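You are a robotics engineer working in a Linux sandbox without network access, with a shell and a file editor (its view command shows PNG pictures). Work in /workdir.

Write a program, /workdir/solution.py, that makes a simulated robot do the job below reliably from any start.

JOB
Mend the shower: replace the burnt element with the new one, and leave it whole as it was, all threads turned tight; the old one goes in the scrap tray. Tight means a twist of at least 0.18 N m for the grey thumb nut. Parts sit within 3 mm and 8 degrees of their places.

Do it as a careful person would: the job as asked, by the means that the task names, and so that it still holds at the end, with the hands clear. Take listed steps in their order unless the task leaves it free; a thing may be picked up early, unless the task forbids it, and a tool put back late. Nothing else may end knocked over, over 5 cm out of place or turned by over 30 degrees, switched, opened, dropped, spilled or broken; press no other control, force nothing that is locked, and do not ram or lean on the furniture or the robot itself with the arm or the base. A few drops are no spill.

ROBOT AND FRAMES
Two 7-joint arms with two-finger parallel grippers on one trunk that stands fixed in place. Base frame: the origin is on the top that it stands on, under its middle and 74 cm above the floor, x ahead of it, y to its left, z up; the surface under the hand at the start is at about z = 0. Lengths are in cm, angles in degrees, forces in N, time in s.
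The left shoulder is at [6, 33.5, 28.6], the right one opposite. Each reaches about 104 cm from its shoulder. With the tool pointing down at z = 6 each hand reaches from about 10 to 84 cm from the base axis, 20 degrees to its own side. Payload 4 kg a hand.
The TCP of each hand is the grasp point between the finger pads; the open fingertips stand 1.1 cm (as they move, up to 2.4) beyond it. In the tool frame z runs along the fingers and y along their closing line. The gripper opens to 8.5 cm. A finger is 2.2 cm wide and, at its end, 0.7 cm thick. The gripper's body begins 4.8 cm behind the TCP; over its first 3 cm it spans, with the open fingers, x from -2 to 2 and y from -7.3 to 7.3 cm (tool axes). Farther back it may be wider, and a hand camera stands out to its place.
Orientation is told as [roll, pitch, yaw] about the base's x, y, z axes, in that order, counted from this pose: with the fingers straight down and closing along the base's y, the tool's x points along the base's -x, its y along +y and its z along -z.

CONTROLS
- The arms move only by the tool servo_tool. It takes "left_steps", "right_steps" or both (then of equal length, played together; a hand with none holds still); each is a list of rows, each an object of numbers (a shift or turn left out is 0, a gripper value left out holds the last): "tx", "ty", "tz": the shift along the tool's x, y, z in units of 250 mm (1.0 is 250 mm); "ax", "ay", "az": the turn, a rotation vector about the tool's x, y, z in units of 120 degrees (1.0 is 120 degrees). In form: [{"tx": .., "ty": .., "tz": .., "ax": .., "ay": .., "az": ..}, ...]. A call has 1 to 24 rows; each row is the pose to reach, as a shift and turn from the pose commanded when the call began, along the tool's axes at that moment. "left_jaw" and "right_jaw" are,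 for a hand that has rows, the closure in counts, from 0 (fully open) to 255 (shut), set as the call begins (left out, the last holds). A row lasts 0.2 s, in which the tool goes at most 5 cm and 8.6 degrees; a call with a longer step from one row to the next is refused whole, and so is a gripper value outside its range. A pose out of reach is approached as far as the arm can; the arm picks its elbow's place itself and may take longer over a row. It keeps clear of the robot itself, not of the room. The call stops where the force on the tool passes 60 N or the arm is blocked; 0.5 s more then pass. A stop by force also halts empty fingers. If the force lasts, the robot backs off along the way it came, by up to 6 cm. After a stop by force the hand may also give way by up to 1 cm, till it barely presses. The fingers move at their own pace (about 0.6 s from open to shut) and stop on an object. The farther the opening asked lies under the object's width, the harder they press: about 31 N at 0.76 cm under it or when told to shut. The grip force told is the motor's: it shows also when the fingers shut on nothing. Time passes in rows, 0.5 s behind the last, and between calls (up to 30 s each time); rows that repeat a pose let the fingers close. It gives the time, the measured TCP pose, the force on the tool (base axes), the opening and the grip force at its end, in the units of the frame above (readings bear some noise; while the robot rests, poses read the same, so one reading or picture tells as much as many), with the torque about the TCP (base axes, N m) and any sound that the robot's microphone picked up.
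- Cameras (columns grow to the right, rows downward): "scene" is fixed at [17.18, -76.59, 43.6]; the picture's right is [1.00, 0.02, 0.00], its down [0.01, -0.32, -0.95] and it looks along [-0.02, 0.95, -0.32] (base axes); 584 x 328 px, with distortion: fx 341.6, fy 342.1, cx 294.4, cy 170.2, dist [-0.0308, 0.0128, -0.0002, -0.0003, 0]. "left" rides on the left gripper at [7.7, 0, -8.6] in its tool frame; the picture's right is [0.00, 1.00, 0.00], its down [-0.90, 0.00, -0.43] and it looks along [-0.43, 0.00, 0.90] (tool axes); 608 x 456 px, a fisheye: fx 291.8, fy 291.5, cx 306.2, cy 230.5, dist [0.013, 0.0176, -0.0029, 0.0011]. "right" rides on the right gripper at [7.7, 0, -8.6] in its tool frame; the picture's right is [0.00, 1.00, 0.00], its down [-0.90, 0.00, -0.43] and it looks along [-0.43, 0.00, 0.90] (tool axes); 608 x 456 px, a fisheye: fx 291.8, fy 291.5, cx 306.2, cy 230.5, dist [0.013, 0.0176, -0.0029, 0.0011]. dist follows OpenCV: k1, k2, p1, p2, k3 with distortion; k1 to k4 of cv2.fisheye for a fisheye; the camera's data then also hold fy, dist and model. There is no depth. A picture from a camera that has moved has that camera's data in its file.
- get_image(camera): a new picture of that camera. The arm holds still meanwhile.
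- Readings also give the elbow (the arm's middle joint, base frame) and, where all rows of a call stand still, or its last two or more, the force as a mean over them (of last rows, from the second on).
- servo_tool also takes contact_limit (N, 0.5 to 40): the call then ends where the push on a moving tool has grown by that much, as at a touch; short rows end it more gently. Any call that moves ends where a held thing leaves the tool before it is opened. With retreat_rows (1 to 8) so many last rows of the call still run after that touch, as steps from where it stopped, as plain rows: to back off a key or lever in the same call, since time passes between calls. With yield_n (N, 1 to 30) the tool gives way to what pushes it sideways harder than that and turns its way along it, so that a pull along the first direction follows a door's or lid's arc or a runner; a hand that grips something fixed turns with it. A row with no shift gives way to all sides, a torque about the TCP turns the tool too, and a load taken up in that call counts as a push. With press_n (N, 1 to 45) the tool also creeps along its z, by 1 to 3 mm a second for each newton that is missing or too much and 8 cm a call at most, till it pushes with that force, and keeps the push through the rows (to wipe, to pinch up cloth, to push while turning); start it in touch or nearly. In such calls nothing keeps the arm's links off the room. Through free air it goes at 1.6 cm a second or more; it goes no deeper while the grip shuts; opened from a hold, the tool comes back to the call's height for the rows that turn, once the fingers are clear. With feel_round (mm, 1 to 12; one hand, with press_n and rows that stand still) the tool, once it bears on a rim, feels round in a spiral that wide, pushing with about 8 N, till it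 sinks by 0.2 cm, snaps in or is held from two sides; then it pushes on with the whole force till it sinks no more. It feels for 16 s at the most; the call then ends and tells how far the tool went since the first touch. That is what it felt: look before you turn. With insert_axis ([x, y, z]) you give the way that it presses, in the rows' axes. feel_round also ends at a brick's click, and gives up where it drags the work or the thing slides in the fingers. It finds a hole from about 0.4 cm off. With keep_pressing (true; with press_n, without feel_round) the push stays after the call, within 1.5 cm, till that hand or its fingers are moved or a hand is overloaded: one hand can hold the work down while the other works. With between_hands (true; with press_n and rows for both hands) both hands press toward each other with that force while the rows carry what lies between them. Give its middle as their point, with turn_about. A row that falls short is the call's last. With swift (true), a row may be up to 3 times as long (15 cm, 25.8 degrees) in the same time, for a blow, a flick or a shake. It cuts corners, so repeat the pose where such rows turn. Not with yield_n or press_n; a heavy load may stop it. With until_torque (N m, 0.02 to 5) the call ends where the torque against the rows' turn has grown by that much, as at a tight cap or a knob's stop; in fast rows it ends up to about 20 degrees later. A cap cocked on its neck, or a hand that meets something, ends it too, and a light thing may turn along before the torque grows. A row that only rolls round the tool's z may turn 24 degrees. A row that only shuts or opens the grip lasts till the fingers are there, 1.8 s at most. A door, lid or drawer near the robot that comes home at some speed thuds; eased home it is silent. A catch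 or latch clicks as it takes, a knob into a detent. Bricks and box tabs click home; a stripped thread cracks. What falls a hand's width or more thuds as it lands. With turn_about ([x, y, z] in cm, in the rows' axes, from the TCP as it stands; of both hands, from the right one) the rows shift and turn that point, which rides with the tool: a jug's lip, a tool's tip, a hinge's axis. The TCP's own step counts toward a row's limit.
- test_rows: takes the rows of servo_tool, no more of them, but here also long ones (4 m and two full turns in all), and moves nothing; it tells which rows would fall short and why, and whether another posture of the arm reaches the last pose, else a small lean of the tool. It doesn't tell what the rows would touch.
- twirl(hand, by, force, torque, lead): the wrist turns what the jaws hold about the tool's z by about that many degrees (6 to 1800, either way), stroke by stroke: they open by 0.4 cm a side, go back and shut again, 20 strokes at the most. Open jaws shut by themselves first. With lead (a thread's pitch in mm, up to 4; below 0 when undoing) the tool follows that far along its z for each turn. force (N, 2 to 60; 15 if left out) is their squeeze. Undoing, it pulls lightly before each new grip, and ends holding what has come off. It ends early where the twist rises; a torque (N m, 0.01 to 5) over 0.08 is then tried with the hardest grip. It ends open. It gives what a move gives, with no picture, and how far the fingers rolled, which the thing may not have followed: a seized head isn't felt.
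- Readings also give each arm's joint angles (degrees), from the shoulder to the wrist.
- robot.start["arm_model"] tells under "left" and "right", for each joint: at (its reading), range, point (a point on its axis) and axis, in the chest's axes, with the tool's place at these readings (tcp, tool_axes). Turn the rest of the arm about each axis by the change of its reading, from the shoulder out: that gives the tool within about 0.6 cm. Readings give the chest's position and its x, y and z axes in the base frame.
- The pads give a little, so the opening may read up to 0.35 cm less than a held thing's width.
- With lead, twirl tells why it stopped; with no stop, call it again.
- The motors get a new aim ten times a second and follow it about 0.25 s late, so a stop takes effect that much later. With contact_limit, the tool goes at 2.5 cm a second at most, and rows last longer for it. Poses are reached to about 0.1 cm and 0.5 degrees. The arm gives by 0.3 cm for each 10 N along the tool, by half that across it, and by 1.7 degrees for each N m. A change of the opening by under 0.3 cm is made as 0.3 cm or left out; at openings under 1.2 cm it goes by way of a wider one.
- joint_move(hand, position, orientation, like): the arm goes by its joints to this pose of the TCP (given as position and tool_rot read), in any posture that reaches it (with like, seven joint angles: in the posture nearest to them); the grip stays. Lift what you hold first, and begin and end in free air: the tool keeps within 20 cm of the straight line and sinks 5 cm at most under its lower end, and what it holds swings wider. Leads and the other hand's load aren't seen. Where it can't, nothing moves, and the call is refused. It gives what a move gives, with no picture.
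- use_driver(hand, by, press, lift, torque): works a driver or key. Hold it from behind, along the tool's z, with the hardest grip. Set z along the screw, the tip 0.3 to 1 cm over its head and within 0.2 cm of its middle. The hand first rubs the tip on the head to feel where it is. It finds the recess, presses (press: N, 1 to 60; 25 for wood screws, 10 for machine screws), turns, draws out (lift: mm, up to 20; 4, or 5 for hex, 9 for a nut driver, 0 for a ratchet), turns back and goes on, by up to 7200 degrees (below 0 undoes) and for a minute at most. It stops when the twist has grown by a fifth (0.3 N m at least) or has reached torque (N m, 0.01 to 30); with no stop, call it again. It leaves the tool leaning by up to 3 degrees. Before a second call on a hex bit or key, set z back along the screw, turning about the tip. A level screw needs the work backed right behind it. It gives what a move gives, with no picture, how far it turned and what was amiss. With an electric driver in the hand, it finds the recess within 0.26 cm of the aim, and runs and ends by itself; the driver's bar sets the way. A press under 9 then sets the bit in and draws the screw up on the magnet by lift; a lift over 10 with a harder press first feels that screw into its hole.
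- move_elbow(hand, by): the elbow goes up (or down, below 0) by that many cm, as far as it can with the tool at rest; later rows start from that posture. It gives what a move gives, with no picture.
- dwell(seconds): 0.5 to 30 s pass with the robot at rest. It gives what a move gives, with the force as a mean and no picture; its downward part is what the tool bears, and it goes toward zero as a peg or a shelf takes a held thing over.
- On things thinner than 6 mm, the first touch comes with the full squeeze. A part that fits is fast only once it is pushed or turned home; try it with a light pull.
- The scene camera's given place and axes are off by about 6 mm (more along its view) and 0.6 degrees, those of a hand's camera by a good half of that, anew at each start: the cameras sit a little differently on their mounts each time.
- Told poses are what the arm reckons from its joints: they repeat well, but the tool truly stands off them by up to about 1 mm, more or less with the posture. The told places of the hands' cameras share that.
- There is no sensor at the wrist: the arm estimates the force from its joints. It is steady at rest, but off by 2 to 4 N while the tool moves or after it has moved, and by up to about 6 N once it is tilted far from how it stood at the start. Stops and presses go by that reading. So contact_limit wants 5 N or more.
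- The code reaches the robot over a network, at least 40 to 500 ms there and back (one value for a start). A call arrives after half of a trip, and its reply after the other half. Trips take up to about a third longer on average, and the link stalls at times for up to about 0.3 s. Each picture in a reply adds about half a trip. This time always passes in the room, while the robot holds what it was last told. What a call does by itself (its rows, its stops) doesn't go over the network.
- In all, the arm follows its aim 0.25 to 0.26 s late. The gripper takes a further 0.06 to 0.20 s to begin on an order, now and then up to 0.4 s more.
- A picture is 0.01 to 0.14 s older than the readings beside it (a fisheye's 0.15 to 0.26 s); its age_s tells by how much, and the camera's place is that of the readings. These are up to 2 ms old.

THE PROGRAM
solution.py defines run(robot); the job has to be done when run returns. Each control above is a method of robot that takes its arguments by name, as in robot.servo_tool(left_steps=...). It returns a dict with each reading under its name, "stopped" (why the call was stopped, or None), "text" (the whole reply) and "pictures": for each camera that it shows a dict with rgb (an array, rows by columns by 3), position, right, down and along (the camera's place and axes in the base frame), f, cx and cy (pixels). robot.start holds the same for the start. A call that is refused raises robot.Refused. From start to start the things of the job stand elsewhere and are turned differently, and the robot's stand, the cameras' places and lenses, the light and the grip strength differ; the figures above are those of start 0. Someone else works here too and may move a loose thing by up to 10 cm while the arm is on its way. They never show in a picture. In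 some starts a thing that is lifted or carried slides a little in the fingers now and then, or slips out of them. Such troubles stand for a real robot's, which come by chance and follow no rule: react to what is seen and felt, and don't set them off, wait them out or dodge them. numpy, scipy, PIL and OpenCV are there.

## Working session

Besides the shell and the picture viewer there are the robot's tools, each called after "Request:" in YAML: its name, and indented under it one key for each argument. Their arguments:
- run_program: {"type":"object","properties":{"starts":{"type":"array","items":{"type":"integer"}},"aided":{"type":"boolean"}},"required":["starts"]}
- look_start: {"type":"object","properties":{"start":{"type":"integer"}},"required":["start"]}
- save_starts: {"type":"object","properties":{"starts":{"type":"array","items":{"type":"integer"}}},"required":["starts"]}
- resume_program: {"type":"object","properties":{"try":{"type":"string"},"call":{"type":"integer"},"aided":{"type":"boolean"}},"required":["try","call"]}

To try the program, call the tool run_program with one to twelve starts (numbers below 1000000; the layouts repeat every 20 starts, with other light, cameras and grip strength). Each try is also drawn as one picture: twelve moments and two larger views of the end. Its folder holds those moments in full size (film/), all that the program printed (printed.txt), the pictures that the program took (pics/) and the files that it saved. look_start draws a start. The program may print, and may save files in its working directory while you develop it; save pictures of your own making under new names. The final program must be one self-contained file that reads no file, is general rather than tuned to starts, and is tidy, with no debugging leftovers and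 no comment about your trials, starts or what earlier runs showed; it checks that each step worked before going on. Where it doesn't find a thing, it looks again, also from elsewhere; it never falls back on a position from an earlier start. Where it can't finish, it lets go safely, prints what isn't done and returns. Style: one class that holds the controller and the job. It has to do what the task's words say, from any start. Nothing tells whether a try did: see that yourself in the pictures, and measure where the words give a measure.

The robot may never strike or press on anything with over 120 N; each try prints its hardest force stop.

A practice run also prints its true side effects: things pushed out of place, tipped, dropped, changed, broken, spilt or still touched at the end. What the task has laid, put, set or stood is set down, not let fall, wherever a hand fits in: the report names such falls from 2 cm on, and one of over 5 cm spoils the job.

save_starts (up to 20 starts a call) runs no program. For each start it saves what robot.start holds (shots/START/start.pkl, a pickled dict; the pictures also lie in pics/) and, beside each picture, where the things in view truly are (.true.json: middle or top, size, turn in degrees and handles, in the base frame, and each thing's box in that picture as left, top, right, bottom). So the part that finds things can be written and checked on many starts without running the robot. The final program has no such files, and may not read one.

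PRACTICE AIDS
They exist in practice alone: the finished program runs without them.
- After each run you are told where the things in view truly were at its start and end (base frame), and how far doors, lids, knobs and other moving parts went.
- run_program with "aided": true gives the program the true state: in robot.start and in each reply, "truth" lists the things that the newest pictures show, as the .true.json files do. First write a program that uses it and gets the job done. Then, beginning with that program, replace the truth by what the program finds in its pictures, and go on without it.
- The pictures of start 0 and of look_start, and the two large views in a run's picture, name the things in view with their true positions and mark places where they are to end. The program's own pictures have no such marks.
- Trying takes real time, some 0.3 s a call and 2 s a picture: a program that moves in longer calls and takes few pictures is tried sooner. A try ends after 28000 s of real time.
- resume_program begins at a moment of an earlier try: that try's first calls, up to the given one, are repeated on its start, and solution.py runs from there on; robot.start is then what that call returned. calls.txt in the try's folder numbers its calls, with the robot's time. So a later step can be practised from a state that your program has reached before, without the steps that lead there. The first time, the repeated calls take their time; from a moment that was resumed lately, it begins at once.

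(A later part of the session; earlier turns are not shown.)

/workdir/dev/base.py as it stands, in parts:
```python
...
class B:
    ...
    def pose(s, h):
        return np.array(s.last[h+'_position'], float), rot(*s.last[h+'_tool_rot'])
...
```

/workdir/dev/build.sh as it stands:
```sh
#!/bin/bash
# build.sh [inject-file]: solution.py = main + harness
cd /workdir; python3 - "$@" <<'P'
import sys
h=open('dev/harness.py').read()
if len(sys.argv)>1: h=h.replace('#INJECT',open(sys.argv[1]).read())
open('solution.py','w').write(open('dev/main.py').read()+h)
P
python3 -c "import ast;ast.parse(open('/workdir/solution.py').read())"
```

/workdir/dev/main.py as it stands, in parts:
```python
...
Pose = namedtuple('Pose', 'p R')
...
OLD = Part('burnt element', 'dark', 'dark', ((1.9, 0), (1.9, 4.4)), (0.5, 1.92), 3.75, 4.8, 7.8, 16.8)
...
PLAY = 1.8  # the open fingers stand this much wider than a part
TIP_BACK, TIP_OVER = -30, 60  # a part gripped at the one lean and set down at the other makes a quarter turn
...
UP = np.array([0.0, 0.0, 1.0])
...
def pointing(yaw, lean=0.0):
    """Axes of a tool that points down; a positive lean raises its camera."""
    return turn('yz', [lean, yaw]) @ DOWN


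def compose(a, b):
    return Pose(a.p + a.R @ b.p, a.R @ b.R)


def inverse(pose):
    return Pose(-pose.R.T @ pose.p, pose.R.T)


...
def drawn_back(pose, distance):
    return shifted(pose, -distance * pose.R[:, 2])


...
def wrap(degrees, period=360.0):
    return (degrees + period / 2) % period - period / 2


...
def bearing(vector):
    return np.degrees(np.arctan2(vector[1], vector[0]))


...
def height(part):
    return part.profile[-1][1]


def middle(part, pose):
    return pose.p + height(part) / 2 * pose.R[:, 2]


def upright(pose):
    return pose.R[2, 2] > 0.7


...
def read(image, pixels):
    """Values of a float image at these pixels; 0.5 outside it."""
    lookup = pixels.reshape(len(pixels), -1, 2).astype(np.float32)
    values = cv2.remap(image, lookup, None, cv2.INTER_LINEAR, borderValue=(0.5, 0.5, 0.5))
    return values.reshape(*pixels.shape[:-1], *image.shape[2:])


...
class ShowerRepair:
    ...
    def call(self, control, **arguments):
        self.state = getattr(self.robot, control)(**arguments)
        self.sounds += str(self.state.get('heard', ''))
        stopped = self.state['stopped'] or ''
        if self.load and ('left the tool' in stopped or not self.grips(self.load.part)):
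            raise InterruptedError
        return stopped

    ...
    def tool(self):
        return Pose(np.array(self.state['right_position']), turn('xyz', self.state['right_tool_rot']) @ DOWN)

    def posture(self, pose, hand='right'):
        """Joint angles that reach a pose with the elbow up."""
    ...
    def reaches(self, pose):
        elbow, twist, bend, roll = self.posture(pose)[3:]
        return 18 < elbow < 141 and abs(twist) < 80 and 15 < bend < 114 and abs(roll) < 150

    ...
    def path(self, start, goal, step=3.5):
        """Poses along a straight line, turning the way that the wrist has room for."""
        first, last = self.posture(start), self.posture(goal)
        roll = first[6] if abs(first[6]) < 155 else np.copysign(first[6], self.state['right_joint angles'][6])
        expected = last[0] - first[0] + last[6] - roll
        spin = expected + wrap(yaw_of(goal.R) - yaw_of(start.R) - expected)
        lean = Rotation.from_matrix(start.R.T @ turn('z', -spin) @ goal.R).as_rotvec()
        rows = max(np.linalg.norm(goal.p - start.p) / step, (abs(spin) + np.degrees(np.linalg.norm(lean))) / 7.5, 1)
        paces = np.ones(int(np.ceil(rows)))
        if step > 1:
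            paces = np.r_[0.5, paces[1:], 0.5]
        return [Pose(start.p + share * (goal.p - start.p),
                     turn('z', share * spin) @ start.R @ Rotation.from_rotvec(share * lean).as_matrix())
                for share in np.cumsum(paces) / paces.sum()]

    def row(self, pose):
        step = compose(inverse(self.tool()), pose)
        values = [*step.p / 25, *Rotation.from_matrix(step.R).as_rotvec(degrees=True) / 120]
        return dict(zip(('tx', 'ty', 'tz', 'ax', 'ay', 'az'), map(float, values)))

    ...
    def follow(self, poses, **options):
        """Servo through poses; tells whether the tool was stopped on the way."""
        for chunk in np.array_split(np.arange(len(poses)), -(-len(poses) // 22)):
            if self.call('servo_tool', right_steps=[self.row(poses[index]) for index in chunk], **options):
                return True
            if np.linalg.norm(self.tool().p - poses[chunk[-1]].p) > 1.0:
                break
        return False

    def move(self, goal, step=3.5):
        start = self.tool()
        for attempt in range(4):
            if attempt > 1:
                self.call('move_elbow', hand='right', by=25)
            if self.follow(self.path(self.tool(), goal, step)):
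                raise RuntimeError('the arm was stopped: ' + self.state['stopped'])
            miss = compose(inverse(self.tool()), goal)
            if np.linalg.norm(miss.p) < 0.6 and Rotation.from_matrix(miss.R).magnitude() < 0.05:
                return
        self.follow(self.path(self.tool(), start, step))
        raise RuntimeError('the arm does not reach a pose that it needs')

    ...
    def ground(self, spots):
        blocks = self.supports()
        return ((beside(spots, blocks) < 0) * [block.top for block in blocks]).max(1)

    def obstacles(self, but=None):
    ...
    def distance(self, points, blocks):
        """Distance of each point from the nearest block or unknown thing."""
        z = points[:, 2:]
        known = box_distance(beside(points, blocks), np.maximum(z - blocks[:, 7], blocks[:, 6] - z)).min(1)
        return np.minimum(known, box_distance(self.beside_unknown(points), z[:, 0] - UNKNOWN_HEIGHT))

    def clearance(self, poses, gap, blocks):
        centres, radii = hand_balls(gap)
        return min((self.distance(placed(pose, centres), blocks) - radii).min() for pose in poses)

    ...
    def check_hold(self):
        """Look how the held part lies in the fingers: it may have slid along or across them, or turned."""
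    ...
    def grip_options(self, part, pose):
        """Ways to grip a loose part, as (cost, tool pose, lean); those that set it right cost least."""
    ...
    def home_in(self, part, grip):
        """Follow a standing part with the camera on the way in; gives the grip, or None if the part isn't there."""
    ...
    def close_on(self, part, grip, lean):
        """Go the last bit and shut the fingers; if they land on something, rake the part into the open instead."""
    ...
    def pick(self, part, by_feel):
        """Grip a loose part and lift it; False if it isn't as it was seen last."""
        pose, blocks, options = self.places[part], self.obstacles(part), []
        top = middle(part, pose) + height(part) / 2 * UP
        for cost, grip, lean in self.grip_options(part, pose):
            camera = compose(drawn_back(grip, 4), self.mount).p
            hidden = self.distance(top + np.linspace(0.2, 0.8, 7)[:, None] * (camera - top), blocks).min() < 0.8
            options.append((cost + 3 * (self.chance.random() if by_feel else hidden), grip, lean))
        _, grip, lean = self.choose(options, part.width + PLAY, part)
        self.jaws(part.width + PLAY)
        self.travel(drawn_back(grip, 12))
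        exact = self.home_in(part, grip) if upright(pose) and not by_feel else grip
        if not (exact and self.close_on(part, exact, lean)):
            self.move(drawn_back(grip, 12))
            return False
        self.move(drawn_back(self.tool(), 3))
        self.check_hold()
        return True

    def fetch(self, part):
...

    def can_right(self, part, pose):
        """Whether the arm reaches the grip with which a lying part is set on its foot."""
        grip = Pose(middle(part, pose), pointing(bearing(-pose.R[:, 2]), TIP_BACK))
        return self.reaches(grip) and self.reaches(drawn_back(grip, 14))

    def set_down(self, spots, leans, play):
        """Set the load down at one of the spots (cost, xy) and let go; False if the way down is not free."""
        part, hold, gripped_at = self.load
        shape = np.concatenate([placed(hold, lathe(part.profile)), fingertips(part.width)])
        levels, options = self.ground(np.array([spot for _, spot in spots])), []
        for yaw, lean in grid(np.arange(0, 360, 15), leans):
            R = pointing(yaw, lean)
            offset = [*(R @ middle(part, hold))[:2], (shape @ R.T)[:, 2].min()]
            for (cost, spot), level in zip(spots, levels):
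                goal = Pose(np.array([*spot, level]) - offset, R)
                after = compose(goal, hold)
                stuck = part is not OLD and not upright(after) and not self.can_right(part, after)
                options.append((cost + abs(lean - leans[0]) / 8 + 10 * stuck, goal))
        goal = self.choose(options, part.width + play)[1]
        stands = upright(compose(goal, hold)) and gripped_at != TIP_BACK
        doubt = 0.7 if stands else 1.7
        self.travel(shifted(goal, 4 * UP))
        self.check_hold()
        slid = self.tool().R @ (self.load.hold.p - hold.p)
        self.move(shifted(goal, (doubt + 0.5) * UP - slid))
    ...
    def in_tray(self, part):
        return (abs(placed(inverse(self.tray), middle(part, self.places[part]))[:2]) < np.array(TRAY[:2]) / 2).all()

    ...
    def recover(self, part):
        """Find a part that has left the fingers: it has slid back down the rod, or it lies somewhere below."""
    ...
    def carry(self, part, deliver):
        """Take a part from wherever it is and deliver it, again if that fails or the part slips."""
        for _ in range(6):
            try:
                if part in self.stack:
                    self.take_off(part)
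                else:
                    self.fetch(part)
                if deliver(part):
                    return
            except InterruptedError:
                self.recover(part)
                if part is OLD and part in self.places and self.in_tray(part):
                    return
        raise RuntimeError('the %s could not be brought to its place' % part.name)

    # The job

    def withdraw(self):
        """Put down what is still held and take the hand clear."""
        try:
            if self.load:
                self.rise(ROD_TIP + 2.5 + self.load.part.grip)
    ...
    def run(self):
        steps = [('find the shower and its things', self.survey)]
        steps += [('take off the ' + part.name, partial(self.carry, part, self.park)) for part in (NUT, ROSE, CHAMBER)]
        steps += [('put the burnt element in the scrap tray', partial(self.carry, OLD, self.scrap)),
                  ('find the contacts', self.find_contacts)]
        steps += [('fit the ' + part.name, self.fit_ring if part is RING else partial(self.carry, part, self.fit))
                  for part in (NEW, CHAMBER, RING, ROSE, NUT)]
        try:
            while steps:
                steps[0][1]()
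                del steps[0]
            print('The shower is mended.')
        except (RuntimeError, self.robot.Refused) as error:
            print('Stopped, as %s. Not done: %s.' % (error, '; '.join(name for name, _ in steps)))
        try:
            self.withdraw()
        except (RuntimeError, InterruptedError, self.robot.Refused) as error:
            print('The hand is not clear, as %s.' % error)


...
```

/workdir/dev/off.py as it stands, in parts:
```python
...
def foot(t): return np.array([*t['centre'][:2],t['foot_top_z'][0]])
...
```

View /tmp/a.png

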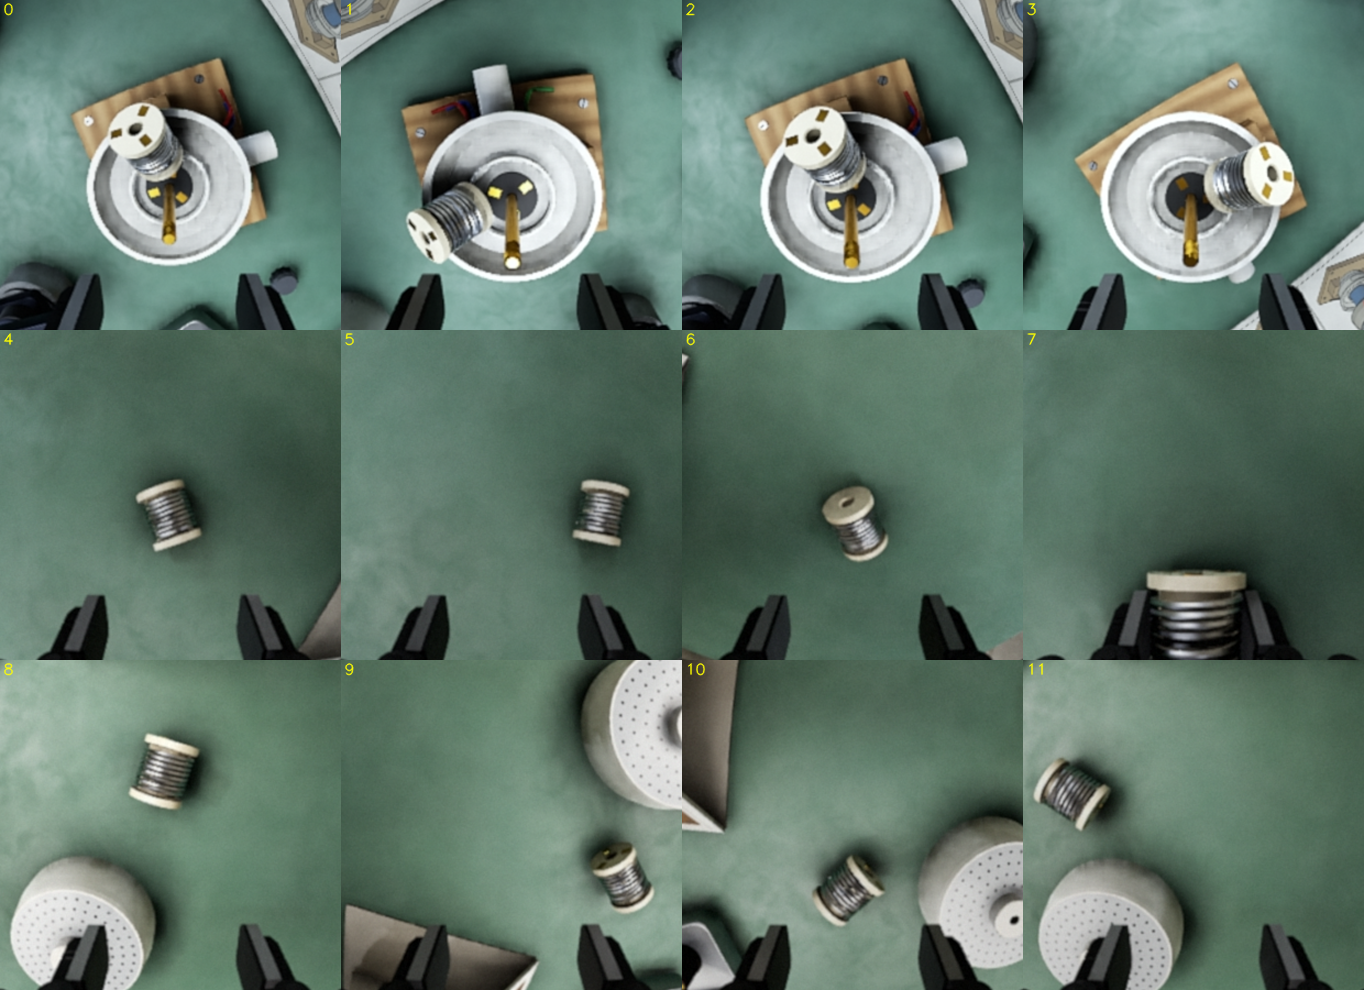

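```bash
cd /workdir && python3 - <<'P'
s=open('dev/main.py').read()
def rep(a,b,n=1):
    global s
    assert s.count(a)==n,(s.count(a),a)
    s=s.replace(a,b)
rep('''        roll = first[6] if abs(first[6]) < 155 else np.copysign(first[6], self.state['right_joint angles'][6])
        expected = last[0] - first[0] + last[6] - roll
''','''        roll = self.state['right_joint angles'][6] if np.allclose(start.R, self.tool().R, atol=0.05) else first[6]
        expected = last[0] - first[0] + wrap(roll + last[6] - first[6]) - roll
''')
rep('''    def row(self, pose):''','''    def near(self, pose, distance, angle):
        miss = compose(inverse(self.tool()), pose)
        return np.linalg.norm(miss.p) < distance and np.degrees(Rotation.from_matrix(miss.R).magnitude()) < angle

    def row(self, pose):''')
rep('''            if np.linalg.norm(self.tool().p - poses[chunk[-1]].p) > 1.0:
''','''            if not self.near(poses[chunk[-1]], 1.0, 1.0):
''')
rep('''            miss = compose(inverse(self.tool()), goal)
            if np.linalg.norm(miss.p) < 0.6 and Rotation.from_matrix(miss.R).magnitude() < 0.05:
''','''            if self.near(goal, 0.6, 3.0):
''')
rep('''        start = self.tool()
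        hubs =''','''        if abs(wrap(self.posture(self.tool())[6] - self.state['right_joint angles'][6])) > 15:  # the elbow has strayed
            self.call('move_elbow', hand='right', by=25)
        start = self.tool()
        hubs =''')
rep('''        top = middle(part, pose) + height(part) / 2 * UP
        for cost, grip, lean in self.grip_options(part, pose):
            camera = compose(drawn_back(grip, 4), self.mount).p
            hidden = self.distance(top + np.linspace(0.2, 0.8, 7)[:, None] * (camera - top), blocks).min() < 0.8
            options.append((cost + 3 * (self.chance.random() if by_feel else hidden), grip, lean))
''','''        top, by_sight = pose.p + height(part) * UP, upright(pose) and not by_feel
        for cost, grip, lean in self.grip_options(part, pose):
            sight_line = top + np.linspace(0.2, 0.8, 7)[:, None] * (compose(drawn_back(grip, 4), self.mount).p - top)
            hidden = by_sight and self.distance(sight_line, blocks).min() < 0.8
            options.append((cost + 3 * hidden + 3 * by_feel * self.chance.random(), grip, lean))
''')
rep('''        exact = self.home_in(part, grip) if upright(pose) and not by_feel else grip
        if not (exact and self.close_on(part, exact, lean)):
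            self.move(drawn_back(grip, 12))
            return False
        self.move(drawn_back(self.tool(), 3))
        self.check_hold()
        return True
''','''        exact = self.home_in(part, grip) if by_sight else grip
        if not (exact and self.close_on(part, exact, lean)):
            self.move(drawn_back(grip, 12))
            return False
        self.move(drawn_back(exact, 3))
        self.check_hold()
        self.move(drawn_back(exact, 12))
        return True
''')
rep('''    def can_right(self, part, pose):
        """Whether the arm reaches the grip with which a lying part is set on its foot."""
        grip = Pose(middle(part, pose), pointing(bearing(-pose.R[:, 2]), TIP_BACK))
        return self.reaches(grip) and self.reaches(drawn_back(grip, 14))
''','''    def can_right(self, part, pose, blocks):
        """Whether there is reach and room for the grip with which a lying part is set on its foot."""
        grip = Pose(middle(part, pose), pointing(bearing(-pose.R[:, 2]), TIP_BACK))
        way = [drawn_back(grip, distance) for distance in (0, 5, 10, 15)]
        return all(map(self.reaches, way)) and self.clearance(way, part.width + PLAY, blocks) > 3
''')
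rep('''        levels, options = self.ground(np.array([spot for _, spot in spots])), []
''','''        levels, blocks, options = self.ground(np.array([spot for _, spot in spots])), self.obstacles(), []
''')
rep("not self.can_right(part, after)","not self.can_right(part, after, blocks)")
rep('''                self.recover(part)
                if part is OLD and part in self.places and self.in_tray(part):
                    return
        raise RuntimeError('the %s could not be brought to its place' % part.name)
''','''                self.recover(part)
        raise RuntimeError('the %s could not be brought to its place' % part.name)

    def discard(self):
        """The burnt element is set down in the tray; if it slips in there and can't be taken up again, it stays."""
        try:
            self.carry(OLD, self.scrap)
        except RuntimeError:
            if OLD not in self.places or not self.in_tray(OLD):
                raise
''')
rep("partial(self.carry, OLD, self.scrap)),\n                  (","self.discard), (")
open('dev/main.py','w').write(s)
P
dev/build.sh dev/inj1.py; grep -n "steps +=" dev/main.py
```

```text
1079:        steps += [('take off the ' + part.name, partial(self.carry, part, self.park)) for part in (NUT, ROSE, CHAMBER)]
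1080:        steps += [('put the burnt element in the scrap tray', self.discard), ('find the contacts', self.find_contacts)]
1081:        steps += [('fit the ' + part.name, self.fit_ring if part is RING else partial(self.carry, part, self.fit))
```

Request:
run_program:
  starts: [75,77,79,82,83,84,85,86,87,88,89,90]
  aided: true

```text
start 75: the program ran to its end; ended at 565 s after 310 calls; force stops 0; side effects: none; picture: runs/023_start75/film.png
truly, at the start (base frame, cm): shower rose middle [21.5, 0.0, 12.4], turned -90.0 degrees; new element middle [24.1, 17.2, 2.2], turned -165.0 degrees; grey thumb nut middle [21.5, 0.0, 16.5], turned -90.0 degrees; scrap top [19.7, -19.7, 0.4], turned -66.0 degrees; leaflet middle [48.6, -1.1, 13.3], turned -75.0 degrees
truly, at the end (base frame, cm): blue heating chamber middle [9.4, 17.8, 2.7], turned -104.0 degrees; red sealing ring middle [-6.4, 8.5, 0.5], turned -86.0 degrees; shower rose middle [34.5, -50.1, 3.2], turned 174.0 degrees; new element middle [24.9, 17.2, 2.2], turned -169.0 degrees; grey thumb nut middle [39.0, -36.6, 1.0], turned -95.0 degrees; burnt element middle [21.5, 0.0, 10.0], turned -90.0 degrees; scrap top [19.7, -19.7, 0.4], turned -66.0 degrees; scrap tray middle [19.7, -19.7, 1.5], turned -66.0 degrees; leaflet middle [48.6, -1.1, 13.3], turned -75.0 degrees
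Stopped, as the arm does not reach a pose that it needs. Not done: take off the chamber; put the burnt element in the scrap tray; find the contacts; fit the new element; fit the chamber; fit the sealing ring; fit the rose; fit the thumb nut.
The hand is not clear, as the arm does not reach a pose that it needs.

start 77: the program ran to its end; ended at 429 s after 150 calls; force stops 0; side effects: none; picture: runs/023_start77/film.png
truly, at the start (base frame, cm): shower rose middle [26.5, 10.0, 12.4], turned -90.0 degrees; new element middle [30.9, 31.9, 2.2], turned 89.0 degrees; grey thumb nut middle [26.5, 10.0, 16.5], turned -90.0 degrees; scrap top [24.6, -10.7, 0.4], turned -62.0 degrees; leaflet middle [47.3, 6.7, 13.3], turned -86.0 degrees; scrap tray middle [24.6, -10.7, 1.5], turned -62.0 degrees
truly, at the end (base frame, cm): shower rose middle [26.5, 10.0, 12.4], turned -90.0 degrees; new element middle [30.9, 31.9, 2.2], turned 89.0 degrees; grey thumb nut middle [6.8, 14.7, 1.0], turned 100.0 degrees; scrap top [24.6, -10.7, 0.4], turned -62.0 degrees
Stopped, as the arm does not reach a pose that it needs. Not done: take off the thumb nut; take off the rose; take off the chamber; put the burnt element in the scrap tray; find the contacts; fit the new element; fit the chamber; fit the sealing ring; fit the rose; fit the thumb nut.

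start 79: the program ran to its end; ended at 774 s after 425 calls; force stops 0; side effects: none; picture: runs/023_start79/film.png
truly, at the start (base frame, cm): shower rose middle [26.5, 0.0, 12.4], turned -90.0 degrees; new element middle [22.9, 21.9, 2.2], turned -142.0 degrees; grey thumb nut middle [26.5, 0.0, 16.5], turned -90.0 degrees; scrap top [23.2, -25.6, 0.4], turned -53.0 degrees; leaflet middle [57.9, 9.3, 13.3], turned -90.0 degrees; scrap tray middle [23.2, -25.6, 1.5], turned -53.0 degrees
truly, at the end (base frame, cm): blue heating chamber middle [10.5, 14.5, 3.1], turned -78.0 degrees; red sealing ring middle [10.6, 14.5, 5.9], turned -76.0 degrees; shower rose middle [43.5, -24.5, 3.2], turned -133.0 degrees; new element middle [5.9, 62.3, 1.9], turned -47.0 degrees; grey thumb nut middle [34.5, 19.0, 1.0], turned 101.0 degrees; burnt element middle [22.2, -26.0, 2.6], turned -29.0 degrees; scrap top [23.2, -25.6, 0.4], turned -53.0 degrees
Stopped, as the new element is nowhere to be seen. Not done: fit the new element; fit the chamber; fit the sealing ring; fit the rose; fit the thumb nut.

start 82: the program ran to its end; ended at 532 s after 324 calls; force stops 0; side effects: none; picture: runs/023_start82/film.png
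truly, at the start (base frame, cm): shower rose middle [21.5, 5.0, 12.4], turned -90.0 degrees; new element middle [23.4, 24.6, 2.2], turned 102.0 degrees; grey thumb nut middle [21.5, 5.0, 16.5], turned -90.0 degrees; scrap top [25.2, -13.7, 0.4], turned -99.0 degrees; leaflet middle [44.4, 10.7, 13.3], turned -90.0 degrees; scrap tray middle [25.2, -13.7, 1.5], turned -99.0 degrees
truly, at the end (base frame, cm): shower rose middle [21.5, 5.0, 12.4], turned -90.0 degrees; new element middle [23.4, 24.6, 2.2], turned 102.0 degrees; grey thumb nut middle [26.4, -5.7, 1.7], turned -96.0 degrees; scrap top [25.4, -13.8, 0.4], turned -100.0 degrees; scrap tray middle [25.4, -13.8, 1.5], turned -100.0 degrees; leaflet middle [44.4, 10.7, 13.3], turned -90.0 degrees
Stopped, as a place is out of reach. Not done: take off the thumb nut; take off the rose; take off the chamber; put the burnt element in the scrap tray; find the contacts; fit the new element; fit the chamber; fit the sealing ring; fit the rose; fit the thumb nut.

start 83: the program ran to its end; ended at 553 s after 307 calls; force stops 0; side effects: yd element burnt broken; yd element burnt was dropped, not set down; picture: runs/023_start83/film.png
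truly, at the start (base frame, cm): shower rose middle [21.5, 0.0, 12.4], turned -90.0 degrees; new element middle [25.8, 15.0, 2.2], turned -30.0 degrees; grey thumb nut middle [21.5, 0.0, 16.5], turned -90.0 degrees; scrap top [19.1, -22.3, 0.4], turned -73.0 degrees; leaflet middle [46.8, -0.8, 13.3], turned -81.0 degrees; scrap tray middle [19.1, -22.3, 1.5], turned -73.0 degrees
truly, at the end (base frame, cm): blue heating chamber middle [15.1, 19.0, 3.1], turned -79.0 degrees; red sealing ring middle [15.1, 19.0, 5.9], turned -79.0 degrees; shower rose middle [39.0, -41.1, 3.2], turned -170.0 degrees; new element middle [25.8, 15.0, 2.2], turned -30.0 degrees; grey thumb nut middle [24.1, 28.0, 1.0], turned -47.0 degrees; scrap top [19.1, -22.3, 0.4], turned -73.0 degrees
Stopped, as the burnt element is nowhere to be seen. Not done: put the burnt element in the scrap tray; find the contacts; fit the new element; fit the chamber; fit the sealing ring; fit the rose; fit the thumb nut.

start 84: the program ran to its end; ended at 1030 s after 579 calls; force stops 0; side effects: yd element burnt was dropped, not set down; picture: runs/023_start84/film.png
truly, at the start (base frame, cm): shower rose middle [21.5, 0.0, 12.4], turned -90.0 degrees; new element middle [15.5, 24.9, 2.2], turned -33.0 degrees; grey thumb nut middle [21.5, 0.0, 16.5], turned -90.0 degrees; scrap top [10.5, -16.7, 0.4], turned -119.0 degrees; leaflet middle [50.1, -6.2, 13.3], turned -72.0 degrees; scrap tray middle [10.5, -16.7, 1.5], turned -119.0 degrees
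truly, at the end (base frame, cm): blue heating chamber middle [20.9, 16.1, 3.1], turned -76.0 degrees; red sealing ring middle [20.9, 16.0, 5.9], turned -75.0 degrees; shower rose middle [39.1, -40.9, 3.2], turned -170.0 degrees; new element middle [18.6, 2.8, 10.2], turned -56.0 degrees; grey thumb nut middle [28.4, 23.6, 1.0], turned -29.0 degrees; burnt element middle [11.3, -13.7, 2.6], turned 127.0 degrees; scrap top [10.8, -16.8, 0.4], turned -121.0 degrees
Stopped, as the new element is nowhere to be seen. Not done: fit the new element; fit the chamber; fit the sealing ring; fit the rose; fit the thumb nut.

start 85: the program ran to its end; ended at 1169 s after 632 calls; force stops 0; side effects: none; picture: runs/023_start85/film.png
truly, at the start (base frame, cm): shower rose middle [26.5, 0.0, 12.4], turned -90.0 degrees; new element middle [25.9, 17.7, 2.2], turned -24.0 degrees; grey thumb nut middle [26.5, 0.0, 16.5], turned -90.0 degrees; scrap top [30.1, -22.6, 0.4], turned -95.0 degrees; leaflet middle [57.9, -2.6, 13.3], turned -71.0 degrees; scrap tray middle [30.1, -22.6, 1.5], turned -95.0 degrees
truly, at the end (base frame, cm): shower rose middle [26.5, -0.1, 12.4], turned -90.0 degrees; new element middle [26.5, 0.0, 10.0], turned -91.0 degrees; grey thumb nut middle [26.5, 0.0, 16.5], turned 155.0 degrees; burnt element middle [31.5, -22.5, 2.6], turned -148.0 degrees; scrap top [30.1, -22.6, 0.4], turned -95.0 degrees; leaflet middle [57.9, -2.6, 13.3], turned -71.0 degrees; scrap tray middle [30.1, -22.6, 1.5], turned -95.0 degrees
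The shower is mended.

start 86: the program ran to its end; ended at 2151 s after 1628 calls; force stops 0; side effects: yd element burnt was dropped, not set down; picture: runs/023_start86/film.png
truly, at the start (base frame, cm): shower rose middle [26.5, -5.0, 12.4], turned -90.0 degrees; new element middle [31.1, 9.9, 2.2], turned -66.0 degrees; grey thumb nut middle [26.5, -5.0, 16.5], turned -90.0 degrees; scrap top [21.7, -26.8, 0.4], turned -103.0 degrees; leaflet middle [54.2, 4.1, 13.3], turned -111.0 degrees
truly, at the end (base frame, cm): shower rose middle [26.5, -5.0, 12.4], turned -86.0 degrees; new element middle [26.5, -5.0, 10.0], turned 28.0 degrees; grey thumb nut middle [26.5, -5.0, 16.5], turned -125.0 degrees; burnt element middle [21.7, -26.5, 2.6], turned 163.0 degrees; scrap top [21.7, -26.8, 0.4], turned -103.0 degrees; leaflet middle [54.2, 4.1, 13.3], turned -111.0 degrees; scrap tray middle [21.7, -26.8, 1.5], turned -103.0 degrees
The shower is mended.

start 87: the program ran to its end; ended at 638 s after 334 calls; force stops 0; side effects: yd element is still touched; picture: runs/023_start87/film.png
truly, at the start (base frame, cm): shower rose middle [21.5, 0.0, 12.4], turned -90.0 degrees; new element middle [9.2, -1.5, 2.2], turned -154.0 degrees; grey thumb nut middle [21.5, 0.0, 16.5], turned -90.0 degrees; scrap top [9.7, -13.7, 0.4], turned -76.0 degrees; leaflet middle [56.0, 2.5, 13.3], turned -103.0 degrees
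truly, at the end (base frame, cm): blue heating chamber middle [39.1, -30.5, 3.1], turned -154.0 degrees; red sealing ring middle [39.1, -30.6, 5.9], turned -154.0 degrees; shower rose middle [36.0, 23.6, 3.2], turned -97.0 degrees; new element middle [5.9, -4.6, 1.9], turned 3.0 degrees; grey thumb nut middle [22.6, 20.5, 1.0], turned 0.0 degrees; burnt element middle [10.3, -13.8, 2.6], turned -151.0 degrees; scrap top [9.7, -14.0, 0.4], turned -76.0 degrees
Stopped, as the new element is nowhere to be seen. Not done: fit the new element; fit the chamber; fit the sealing ring; fit the rose; fit the thumb nut.

start 88: the program ran to its end; ended at 1937 s after 3444 calls; force stops 0; side effects: none; picture: runs/023_start88/film.png
truly, at the start (base frame, cm): shower rose middle [21.5, 5.0, 12.4], turned -90.0 degrees; new element middle [6.1, 15.3, 2.2], turned 99.0 degrees; grey thumb nut middle [21.5, 5.0, 16.5], turned -90.0 degrees; scrap top [11.0, -14.1, 0.4], turned -60.0 degrees; leaflet middle [50.6, 1.5, 13.3], turned -110.0 degrees; scrap tray middle [11.0, -14.1, 1.5], turned -60.0 degrees
truly, at the end (base frame, cm): blue heating chamber middle [36.1, 20.6, 3.1], turned -98.0 degrees; red sealing ring middle [36.2, 20.6, 5.9], turned -98.0 degrees; shower rose middle [37.5, -45.5, 3.2], turned -173.0 degrees; new element middle [18.3, 7.7, 10.2], turned -18.0 degrees; grey thumb nut middle [25.6, 25.0, 1.0], turned -150.0 degrees; burnt element middle [11.4, -14.9, 2.6], turned -69.0 degrees; scrap top [11.0, -14.1, 0.4], turned -60.0 degrees
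Stopped, as the new element is nowhere to be seen. Not done: fit the new element; fit the chamber; fit the sealing ring; fit the rose; fit the thumb nut.

start 89: the program ran to its end; ended at 1178 s after 576 calls; force stops 0; side effects: none; picture: runs/023_start89/film.png
truly, at the start (base frame, cm): shower rose middle [21.5, 5.0, 12.4], turned -90.0 degrees; new element middle [10.5, 17.6, 2.2], turned 43.0 degrees; grey thumb nut middle [21.5, 5.0, 16.5], turned -90.0 degrees; scrap top [26.8, -15.6, 0.4], turned -69.0 degrees; leaflet middle [48.2, -5.7, 13.3], turned -98.0 degrees; scrap tray middle [26.8, -15.6, 1.5], turned -69.0 degrees
truly, at the end (base frame, cm): shower rose middle [21.5, 5.0, 12.4], turned -90.0 degrees; new element middle [21.5, 5.0, 10.0], turned -90.0 degrees; grey thumb nut middle [21.5, 5.0, 16.5], turned 42.0 degrees; burnt element middle [26.8, -15.7, 2.6], turned -114.0 degrees; scrap top [26.8, -15.6, 0.4], turned -69.0 degrees; leaflet middle [48.2, -5.7, 13.3], turned -98.0 degrees; scrap tray middle [26.8, -15.6, 1.5], turned -69.0 degrees
The shower is mended.

start 90: the program ran to its end; ended at 653 s after 364 calls; force stops 0; side effects: none; picture: runs/023_start90/film.png
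truly, at the start (base frame, cm): shower rose middle [21.5, 0.0, 12.4], turned -90.0 degrees; new element middle [23.5, 16.3, 2.2], turned 127.0 degrees; grey thumb nut middle [21.5, 0.0, 16.5], turned -90.0 degrees; scrap top [23.6, -19.9, 0.4], turned -93.0 degrees; leaflet middle [55.8, -9.1, 13.3], turned -100.0 degrees; scrap tray middle [23.6, -19.9, 1.5], turned -93.0 degrees
truly, at the end (base frame, cm): blue heating chamber middle [28.5, 26.6, 3.1], turned -79.0 degrees; red sealing ring middle [28.4, 26.6, 5.9], turned -79.0 degrees; shower rose middle [37.5, -44.0, 3.2], turned -170.0 degrees; new element middle [12.0, 17.4, 2.2], turned 75.0 degrees; grey thumb nut middle [36.0, 16.0, 1.0], turned -16.0 degrees; burnt element middle [23.5, -20.3, 2.6], turned -140.0 degrees; scrap top [23.6, -19.9, 0.4], turned -93.0 degrees
Stopped, as the arm does not reach a pose that it needs. Not done: fit the new element; fit the chamber; fit the sealing ring; fit the rose; fit the thumb nut.
```

```bash
cd /workdir; for n in 75 77 90; do echo "=== $n"; grep -v -e "^l" -e '^$' -e fit_face -e " search" runs/023_start$n/log.txt | tail -22 | cut -c1-250 | sed -e 's/   */ /g'; done
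```

```text
=== 75
 286 46 532.1 choose -14.59 P([ 8.55 17.66 1.97] yaw 165 up -0.50) room 0.9 J7 -147
 292 47 543.4 check_hold => None hold [-1.33 0.04 1.32] P([ 9.03 17.52 4.08] yaw -15 up 1.00)err [ 0.44 -0.16 -0.02] true yaw -115.0 tilt 65
 294 47 547.0 ! servo_tool {'contact_limit': 6} -> stopped in row 9 (right hand): the force on the tool changed by as much as was asked; the commanded pose now lies on the row's line, as far along as the tool got None (8.54,17.69,2.42) gap 5
 294 47 547.0 lower 6 => True z 2.42 foot 0.60
 296 47 549.8 ! servo_tool {} -> None None (2.50,19.15,5.99) gap 7.17 F (1.70,2.70,0.90) J7 -152.70 clock: 549.8
 297 47 550.6 ! servo_tool {} -> None None (2.48,19.20,6.01) gap 7.17 F (1.30,3.30,1.80) J7 -152.70 clock: 550.6
 298 47 551.5 ! move_elbow {'hand': 'right', 'by': 25} -> None None (2.48,19.20,6.01) gap 7.17 F (1.30,3.40,1.70) J7 -152.70 
 299 47 552.3 ! servo_tool {} -> None None (2.48,19.20,6.01) gap 7.17 F (1.30,3.40,1.80) J7 -152.70 clock: 552.3
 300 47 553.2 ! move_elbow {'hand': 'right', 'by': 25} -> None None (2.48,19.20,6.01) gap 7.17 F (1.20,3.30,1.80) J7 -152.70 
 301 47 554.0 ! servo_tool {} -> None None (2.48,19.20,6.01) gap 7.17 F (1.20,3.40,1.80) J7 -152.70 clock: 554.0
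 302 47 555.4 set_down RAISED RuntimeError('the arm does not reach a pose that it needs')
 302 47 555.4 park RAISED RuntimeError('the arm does not reach a pose that it needs')
 302 47 555.4 fetch RAISED RuntimeError('the arm does not reach a pose that it needs')
 302 47 555.4 withdraw
 304 47 558.5 ! servo_tool {} -> None None (8.58,17.75,27.67) gap 7.17 F (0.60,3.20,0.20) J7 -137.20 clock: 558.5
 305 47 559.4 ! servo_tool {} -> None None (8.59,17.75,27.65) gap 7.17 F (0.60,3.20,0.10) J7 -137.20 clock: 559.4
 306 47 560.2 ! move_elbow {'hand': 'right', 'by': 25} -> None None (8.59,17.75,27.66) gap 7.17 F (0.70,3.20,0.20) J7 -137.20 
 307 47 561.0 ! servo_tool {} -> None None (8.59,17.75,27.66) gap 7.17 F (0.60,3.10,0.10) J7 -137.20 clock: 561.0
 308 47 561.9 ! move_elbow {'hand': 'right', 'by': 25} -> None None (8.59,17.75,27.66) gap 7.17 F (0.60,3.20,0.10) J7 -137.20 
 309 47 562.7 ! servo_tool {} -> None None (8.59,17.75,27.66) gap 7.17 F (0.60,3.10,0.20) J7 -137.20 clock: 562.7
 310 47 565.1 withdraw RAISED RuntimeError('the arm does not reach a pose that it needs')
 310 47 565.1 end
=== 77
 130 20 393.7 withdraw
 131 20 395.7 park thumb nut
 131 20 395.7 set_down [44] (60) 1.80
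 132 20 395.7 ? test 4 right hand would fall short: row 2, 3, 4 (row 2: the arm would meet the robot's body; short by 1.4 cm and 16.0 degrees; another posture of the arm reaches the last pose)
 133 20 395.7 ? test 7 right hand would fall short: row 3, 5, 6, 7 (row 3: joint 6, 7 at its end (1 is at the shoulder); short by 0.2 cm and 3.0 degrees; another posture of the arm reaches the last pose)
 134 20 395.7 ? test 4 right hand would fall short: row 2, 3, 4 (row 2: the arm would meet the robot's body; short by 1.7 cm and 19.0 degrees; another posture of the arm reaches the last pose)
 135 20 395.7 ? test 7 right hand would fall short: row 6 (row 6: the arm would meet the robot's body; short by 3.5 cm and 12.0 degrees; another posture of the arm reaches the last pose)
 135 20 395.7 choose -5.30 P([ 7.17 16.54 2.72] yaw 165 up -0.50) room 2.3 J7 -148
 136 20 395.7 ? test 3 right hand would fall short: row 2, 3 (row 2: the arm would meet the robot's body; short by 0.9 cm and 11.0 degrees; another posture of the arm reaches the last pose)
 137 20 395.7 ? test 6 right hand would fall short: row 5, 6 (row 5: joint 6, 7 at its end (1 is at the shoulder); short by 11.0 cm and 36.0 degrees; another posture of the arm reaches the last pose)
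 139 20 403.9 ! servo_tool {} -> None None (6.68,16.07,12.24) gap 3.33 F (-0.10,0.60,1.50) J7 -88.50 clock: 403.9
 140 20 405.0 ! servo_tool {} -> None None (6.70,16.05,12.20) gap 3.33 F (-0.10,0.50,1.40) J7 -88.40 clock: 405.0
 141 20 406.0 ! move_elbow {'hand': 'right', 'by': 25} -> None None (6.70,16.05,12.20) gap 3.33 F (-0.10,0.60,1.40) J7 -88.40 
 142 20 407.1 ! servo_tool {} -> None None (6.70,16.05,12.20) gap 3.33 F (-0.10,0.50,1.50) J7 -88.40 clock: 407.1
 143 20 408.2 ! move_elbow {'hand': 'right', 'by': 25} -> None None (6.70,16.06,12.20) gap 3.33 F (-0.10,0.50,1.50) J7 -88.40 
 144 20 409.4 ! servo_tool {} -> None None (6.70,16.06,12.20) gap 3.33 F (-0.10,0.50,1.50) J7 -88.40 clock: 409.4
 146 20 415.5 set_down RAISED RuntimeError('the arm does not reach a pose that it needs')
 146 20 415.5 park RAISED RuntimeError('the arm does not reach a pose that it needs')
 148 20 425.0 ! servo_tool {'contact_limit': 6} -> stopped in row 18 (right hand): the force on the tool changed by as much as was asked; the commanded pose now lies on the row's line, as far along as the tool got None (5.78,15.29,2.88) gap 3.
 148 20 425.0 lower 6 => True z 2.88 foot 1.91
 150 20 429.2 withdraw => None 
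 150 20 429.2 end
=== 90
 344 55 612.4 fetch RAISED RuntimeError('the arm does not reach a pose that it needs')
 344 55 612.4 withdraw
 345 55 614.0 park new element
 345 55 614.0 set_down [39] (60) 1.80
 346 55 616.6 ! move_elbow {'hand': 'right', 'by': 25} -> None None (11.70,17.22,24.05) gap 3.80 F (-1.40,0.00,-0.50) J7 70.40 
 347 55 616.6 ? test 5 right hand would fall short: row 3, 4, 5 (row 3: joint 6, 7 at its end (1 is at the shoulder); short by 0.8 cm and 38.0 degrees; another posture of the arm reaches the last pose)
 348 55 616.6 ? test 8 right hand would fall short: row 4, 5, 6, 7, 8 (row 4: joint 6, 7 at its end (1 is at the shoulder); short by 0.2 cm and 19.0 degrees; another posture of the arm reaches the last pose)
 348 55 616.6 choose -14.60 P([ 8.42 16.19 2.26] yaw 165 up -0.50) room 2.4 J7 -148
 349 55 616.6 ? test 4 right hand would fall short: row 3, 4 (row 3: joint 6, 7 at its end (1 is at the shoulder); short by 0.6 cm and 33.0 degrees; another posture of the arm reaches the last pose)
 350 55 616.6 ? test 7 right hand would fall short: row 4, 5, 6, 7 (row 4: joint 6, 7 at its end (1 is at the shoulder); short by 0.2 cm and 19.0 degrees; another posture of the arm reaches the last pose)
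 352 55 624.4 ! servo_tool {} -> None None (9.49,16.45,11.86) gap 3.80 F (-1.00,0.00,0.00) J7 -52.10 clock: 624.4
 353 55 625.4 ! servo_tool {} -> None None (9.45,16.46,11.90) gap 3.80 F (-1.10,0.00,-0.20) J7 -52.00 clock: 625.4
 354 55 627.9 ! move_elbow {'hand': 'right', 'by': 25} -> None None (9.46,16.47,11.91) gap 3.80 F (-2.80,0.50,-0.90) J7 -93.10 
 355 55 628.9 ! servo_tool {} -> None None (9.44,16.47,11.89) gap 3.80 F (-2.70,0.60,-0.60) J7 -93.30 clock: 628.9
 356 55 630.4 ! move_elbow {'hand': 'right', 'by': 25} -> None None (9.41,16.45,11.82) gap 3.80 F (-2.20,0.40,0.40) J7 -108.10 
 357 55 631.4 ! servo_tool {} -> None None (9.43,16.45,11.79) gap 3.80 F (-2.10,-0.10,0.50) J7 -109.70 clock: 631.4
 359 55 638.5 set_down RAISED RuntimeError('the arm does not reach a pose that it needs')
 359 55 638.5 park RAISED RuntimeError('the arm does not reach a pose that it needs')
 362 55 649.2 ! servo_tool {'contact_limit': 6} -> stopped in row 13 (right hand): the force on the tool changed by as much as was asked; the commanded pose now lies on the row's line, as far along as the tool got None (11.57,17.30,2.83) gap 3
 362 55 649.2 lower 6 => True z 2.83 foot 4.42
 364 55 653.2 withdraw => None 
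 364 55 653.2 end
```

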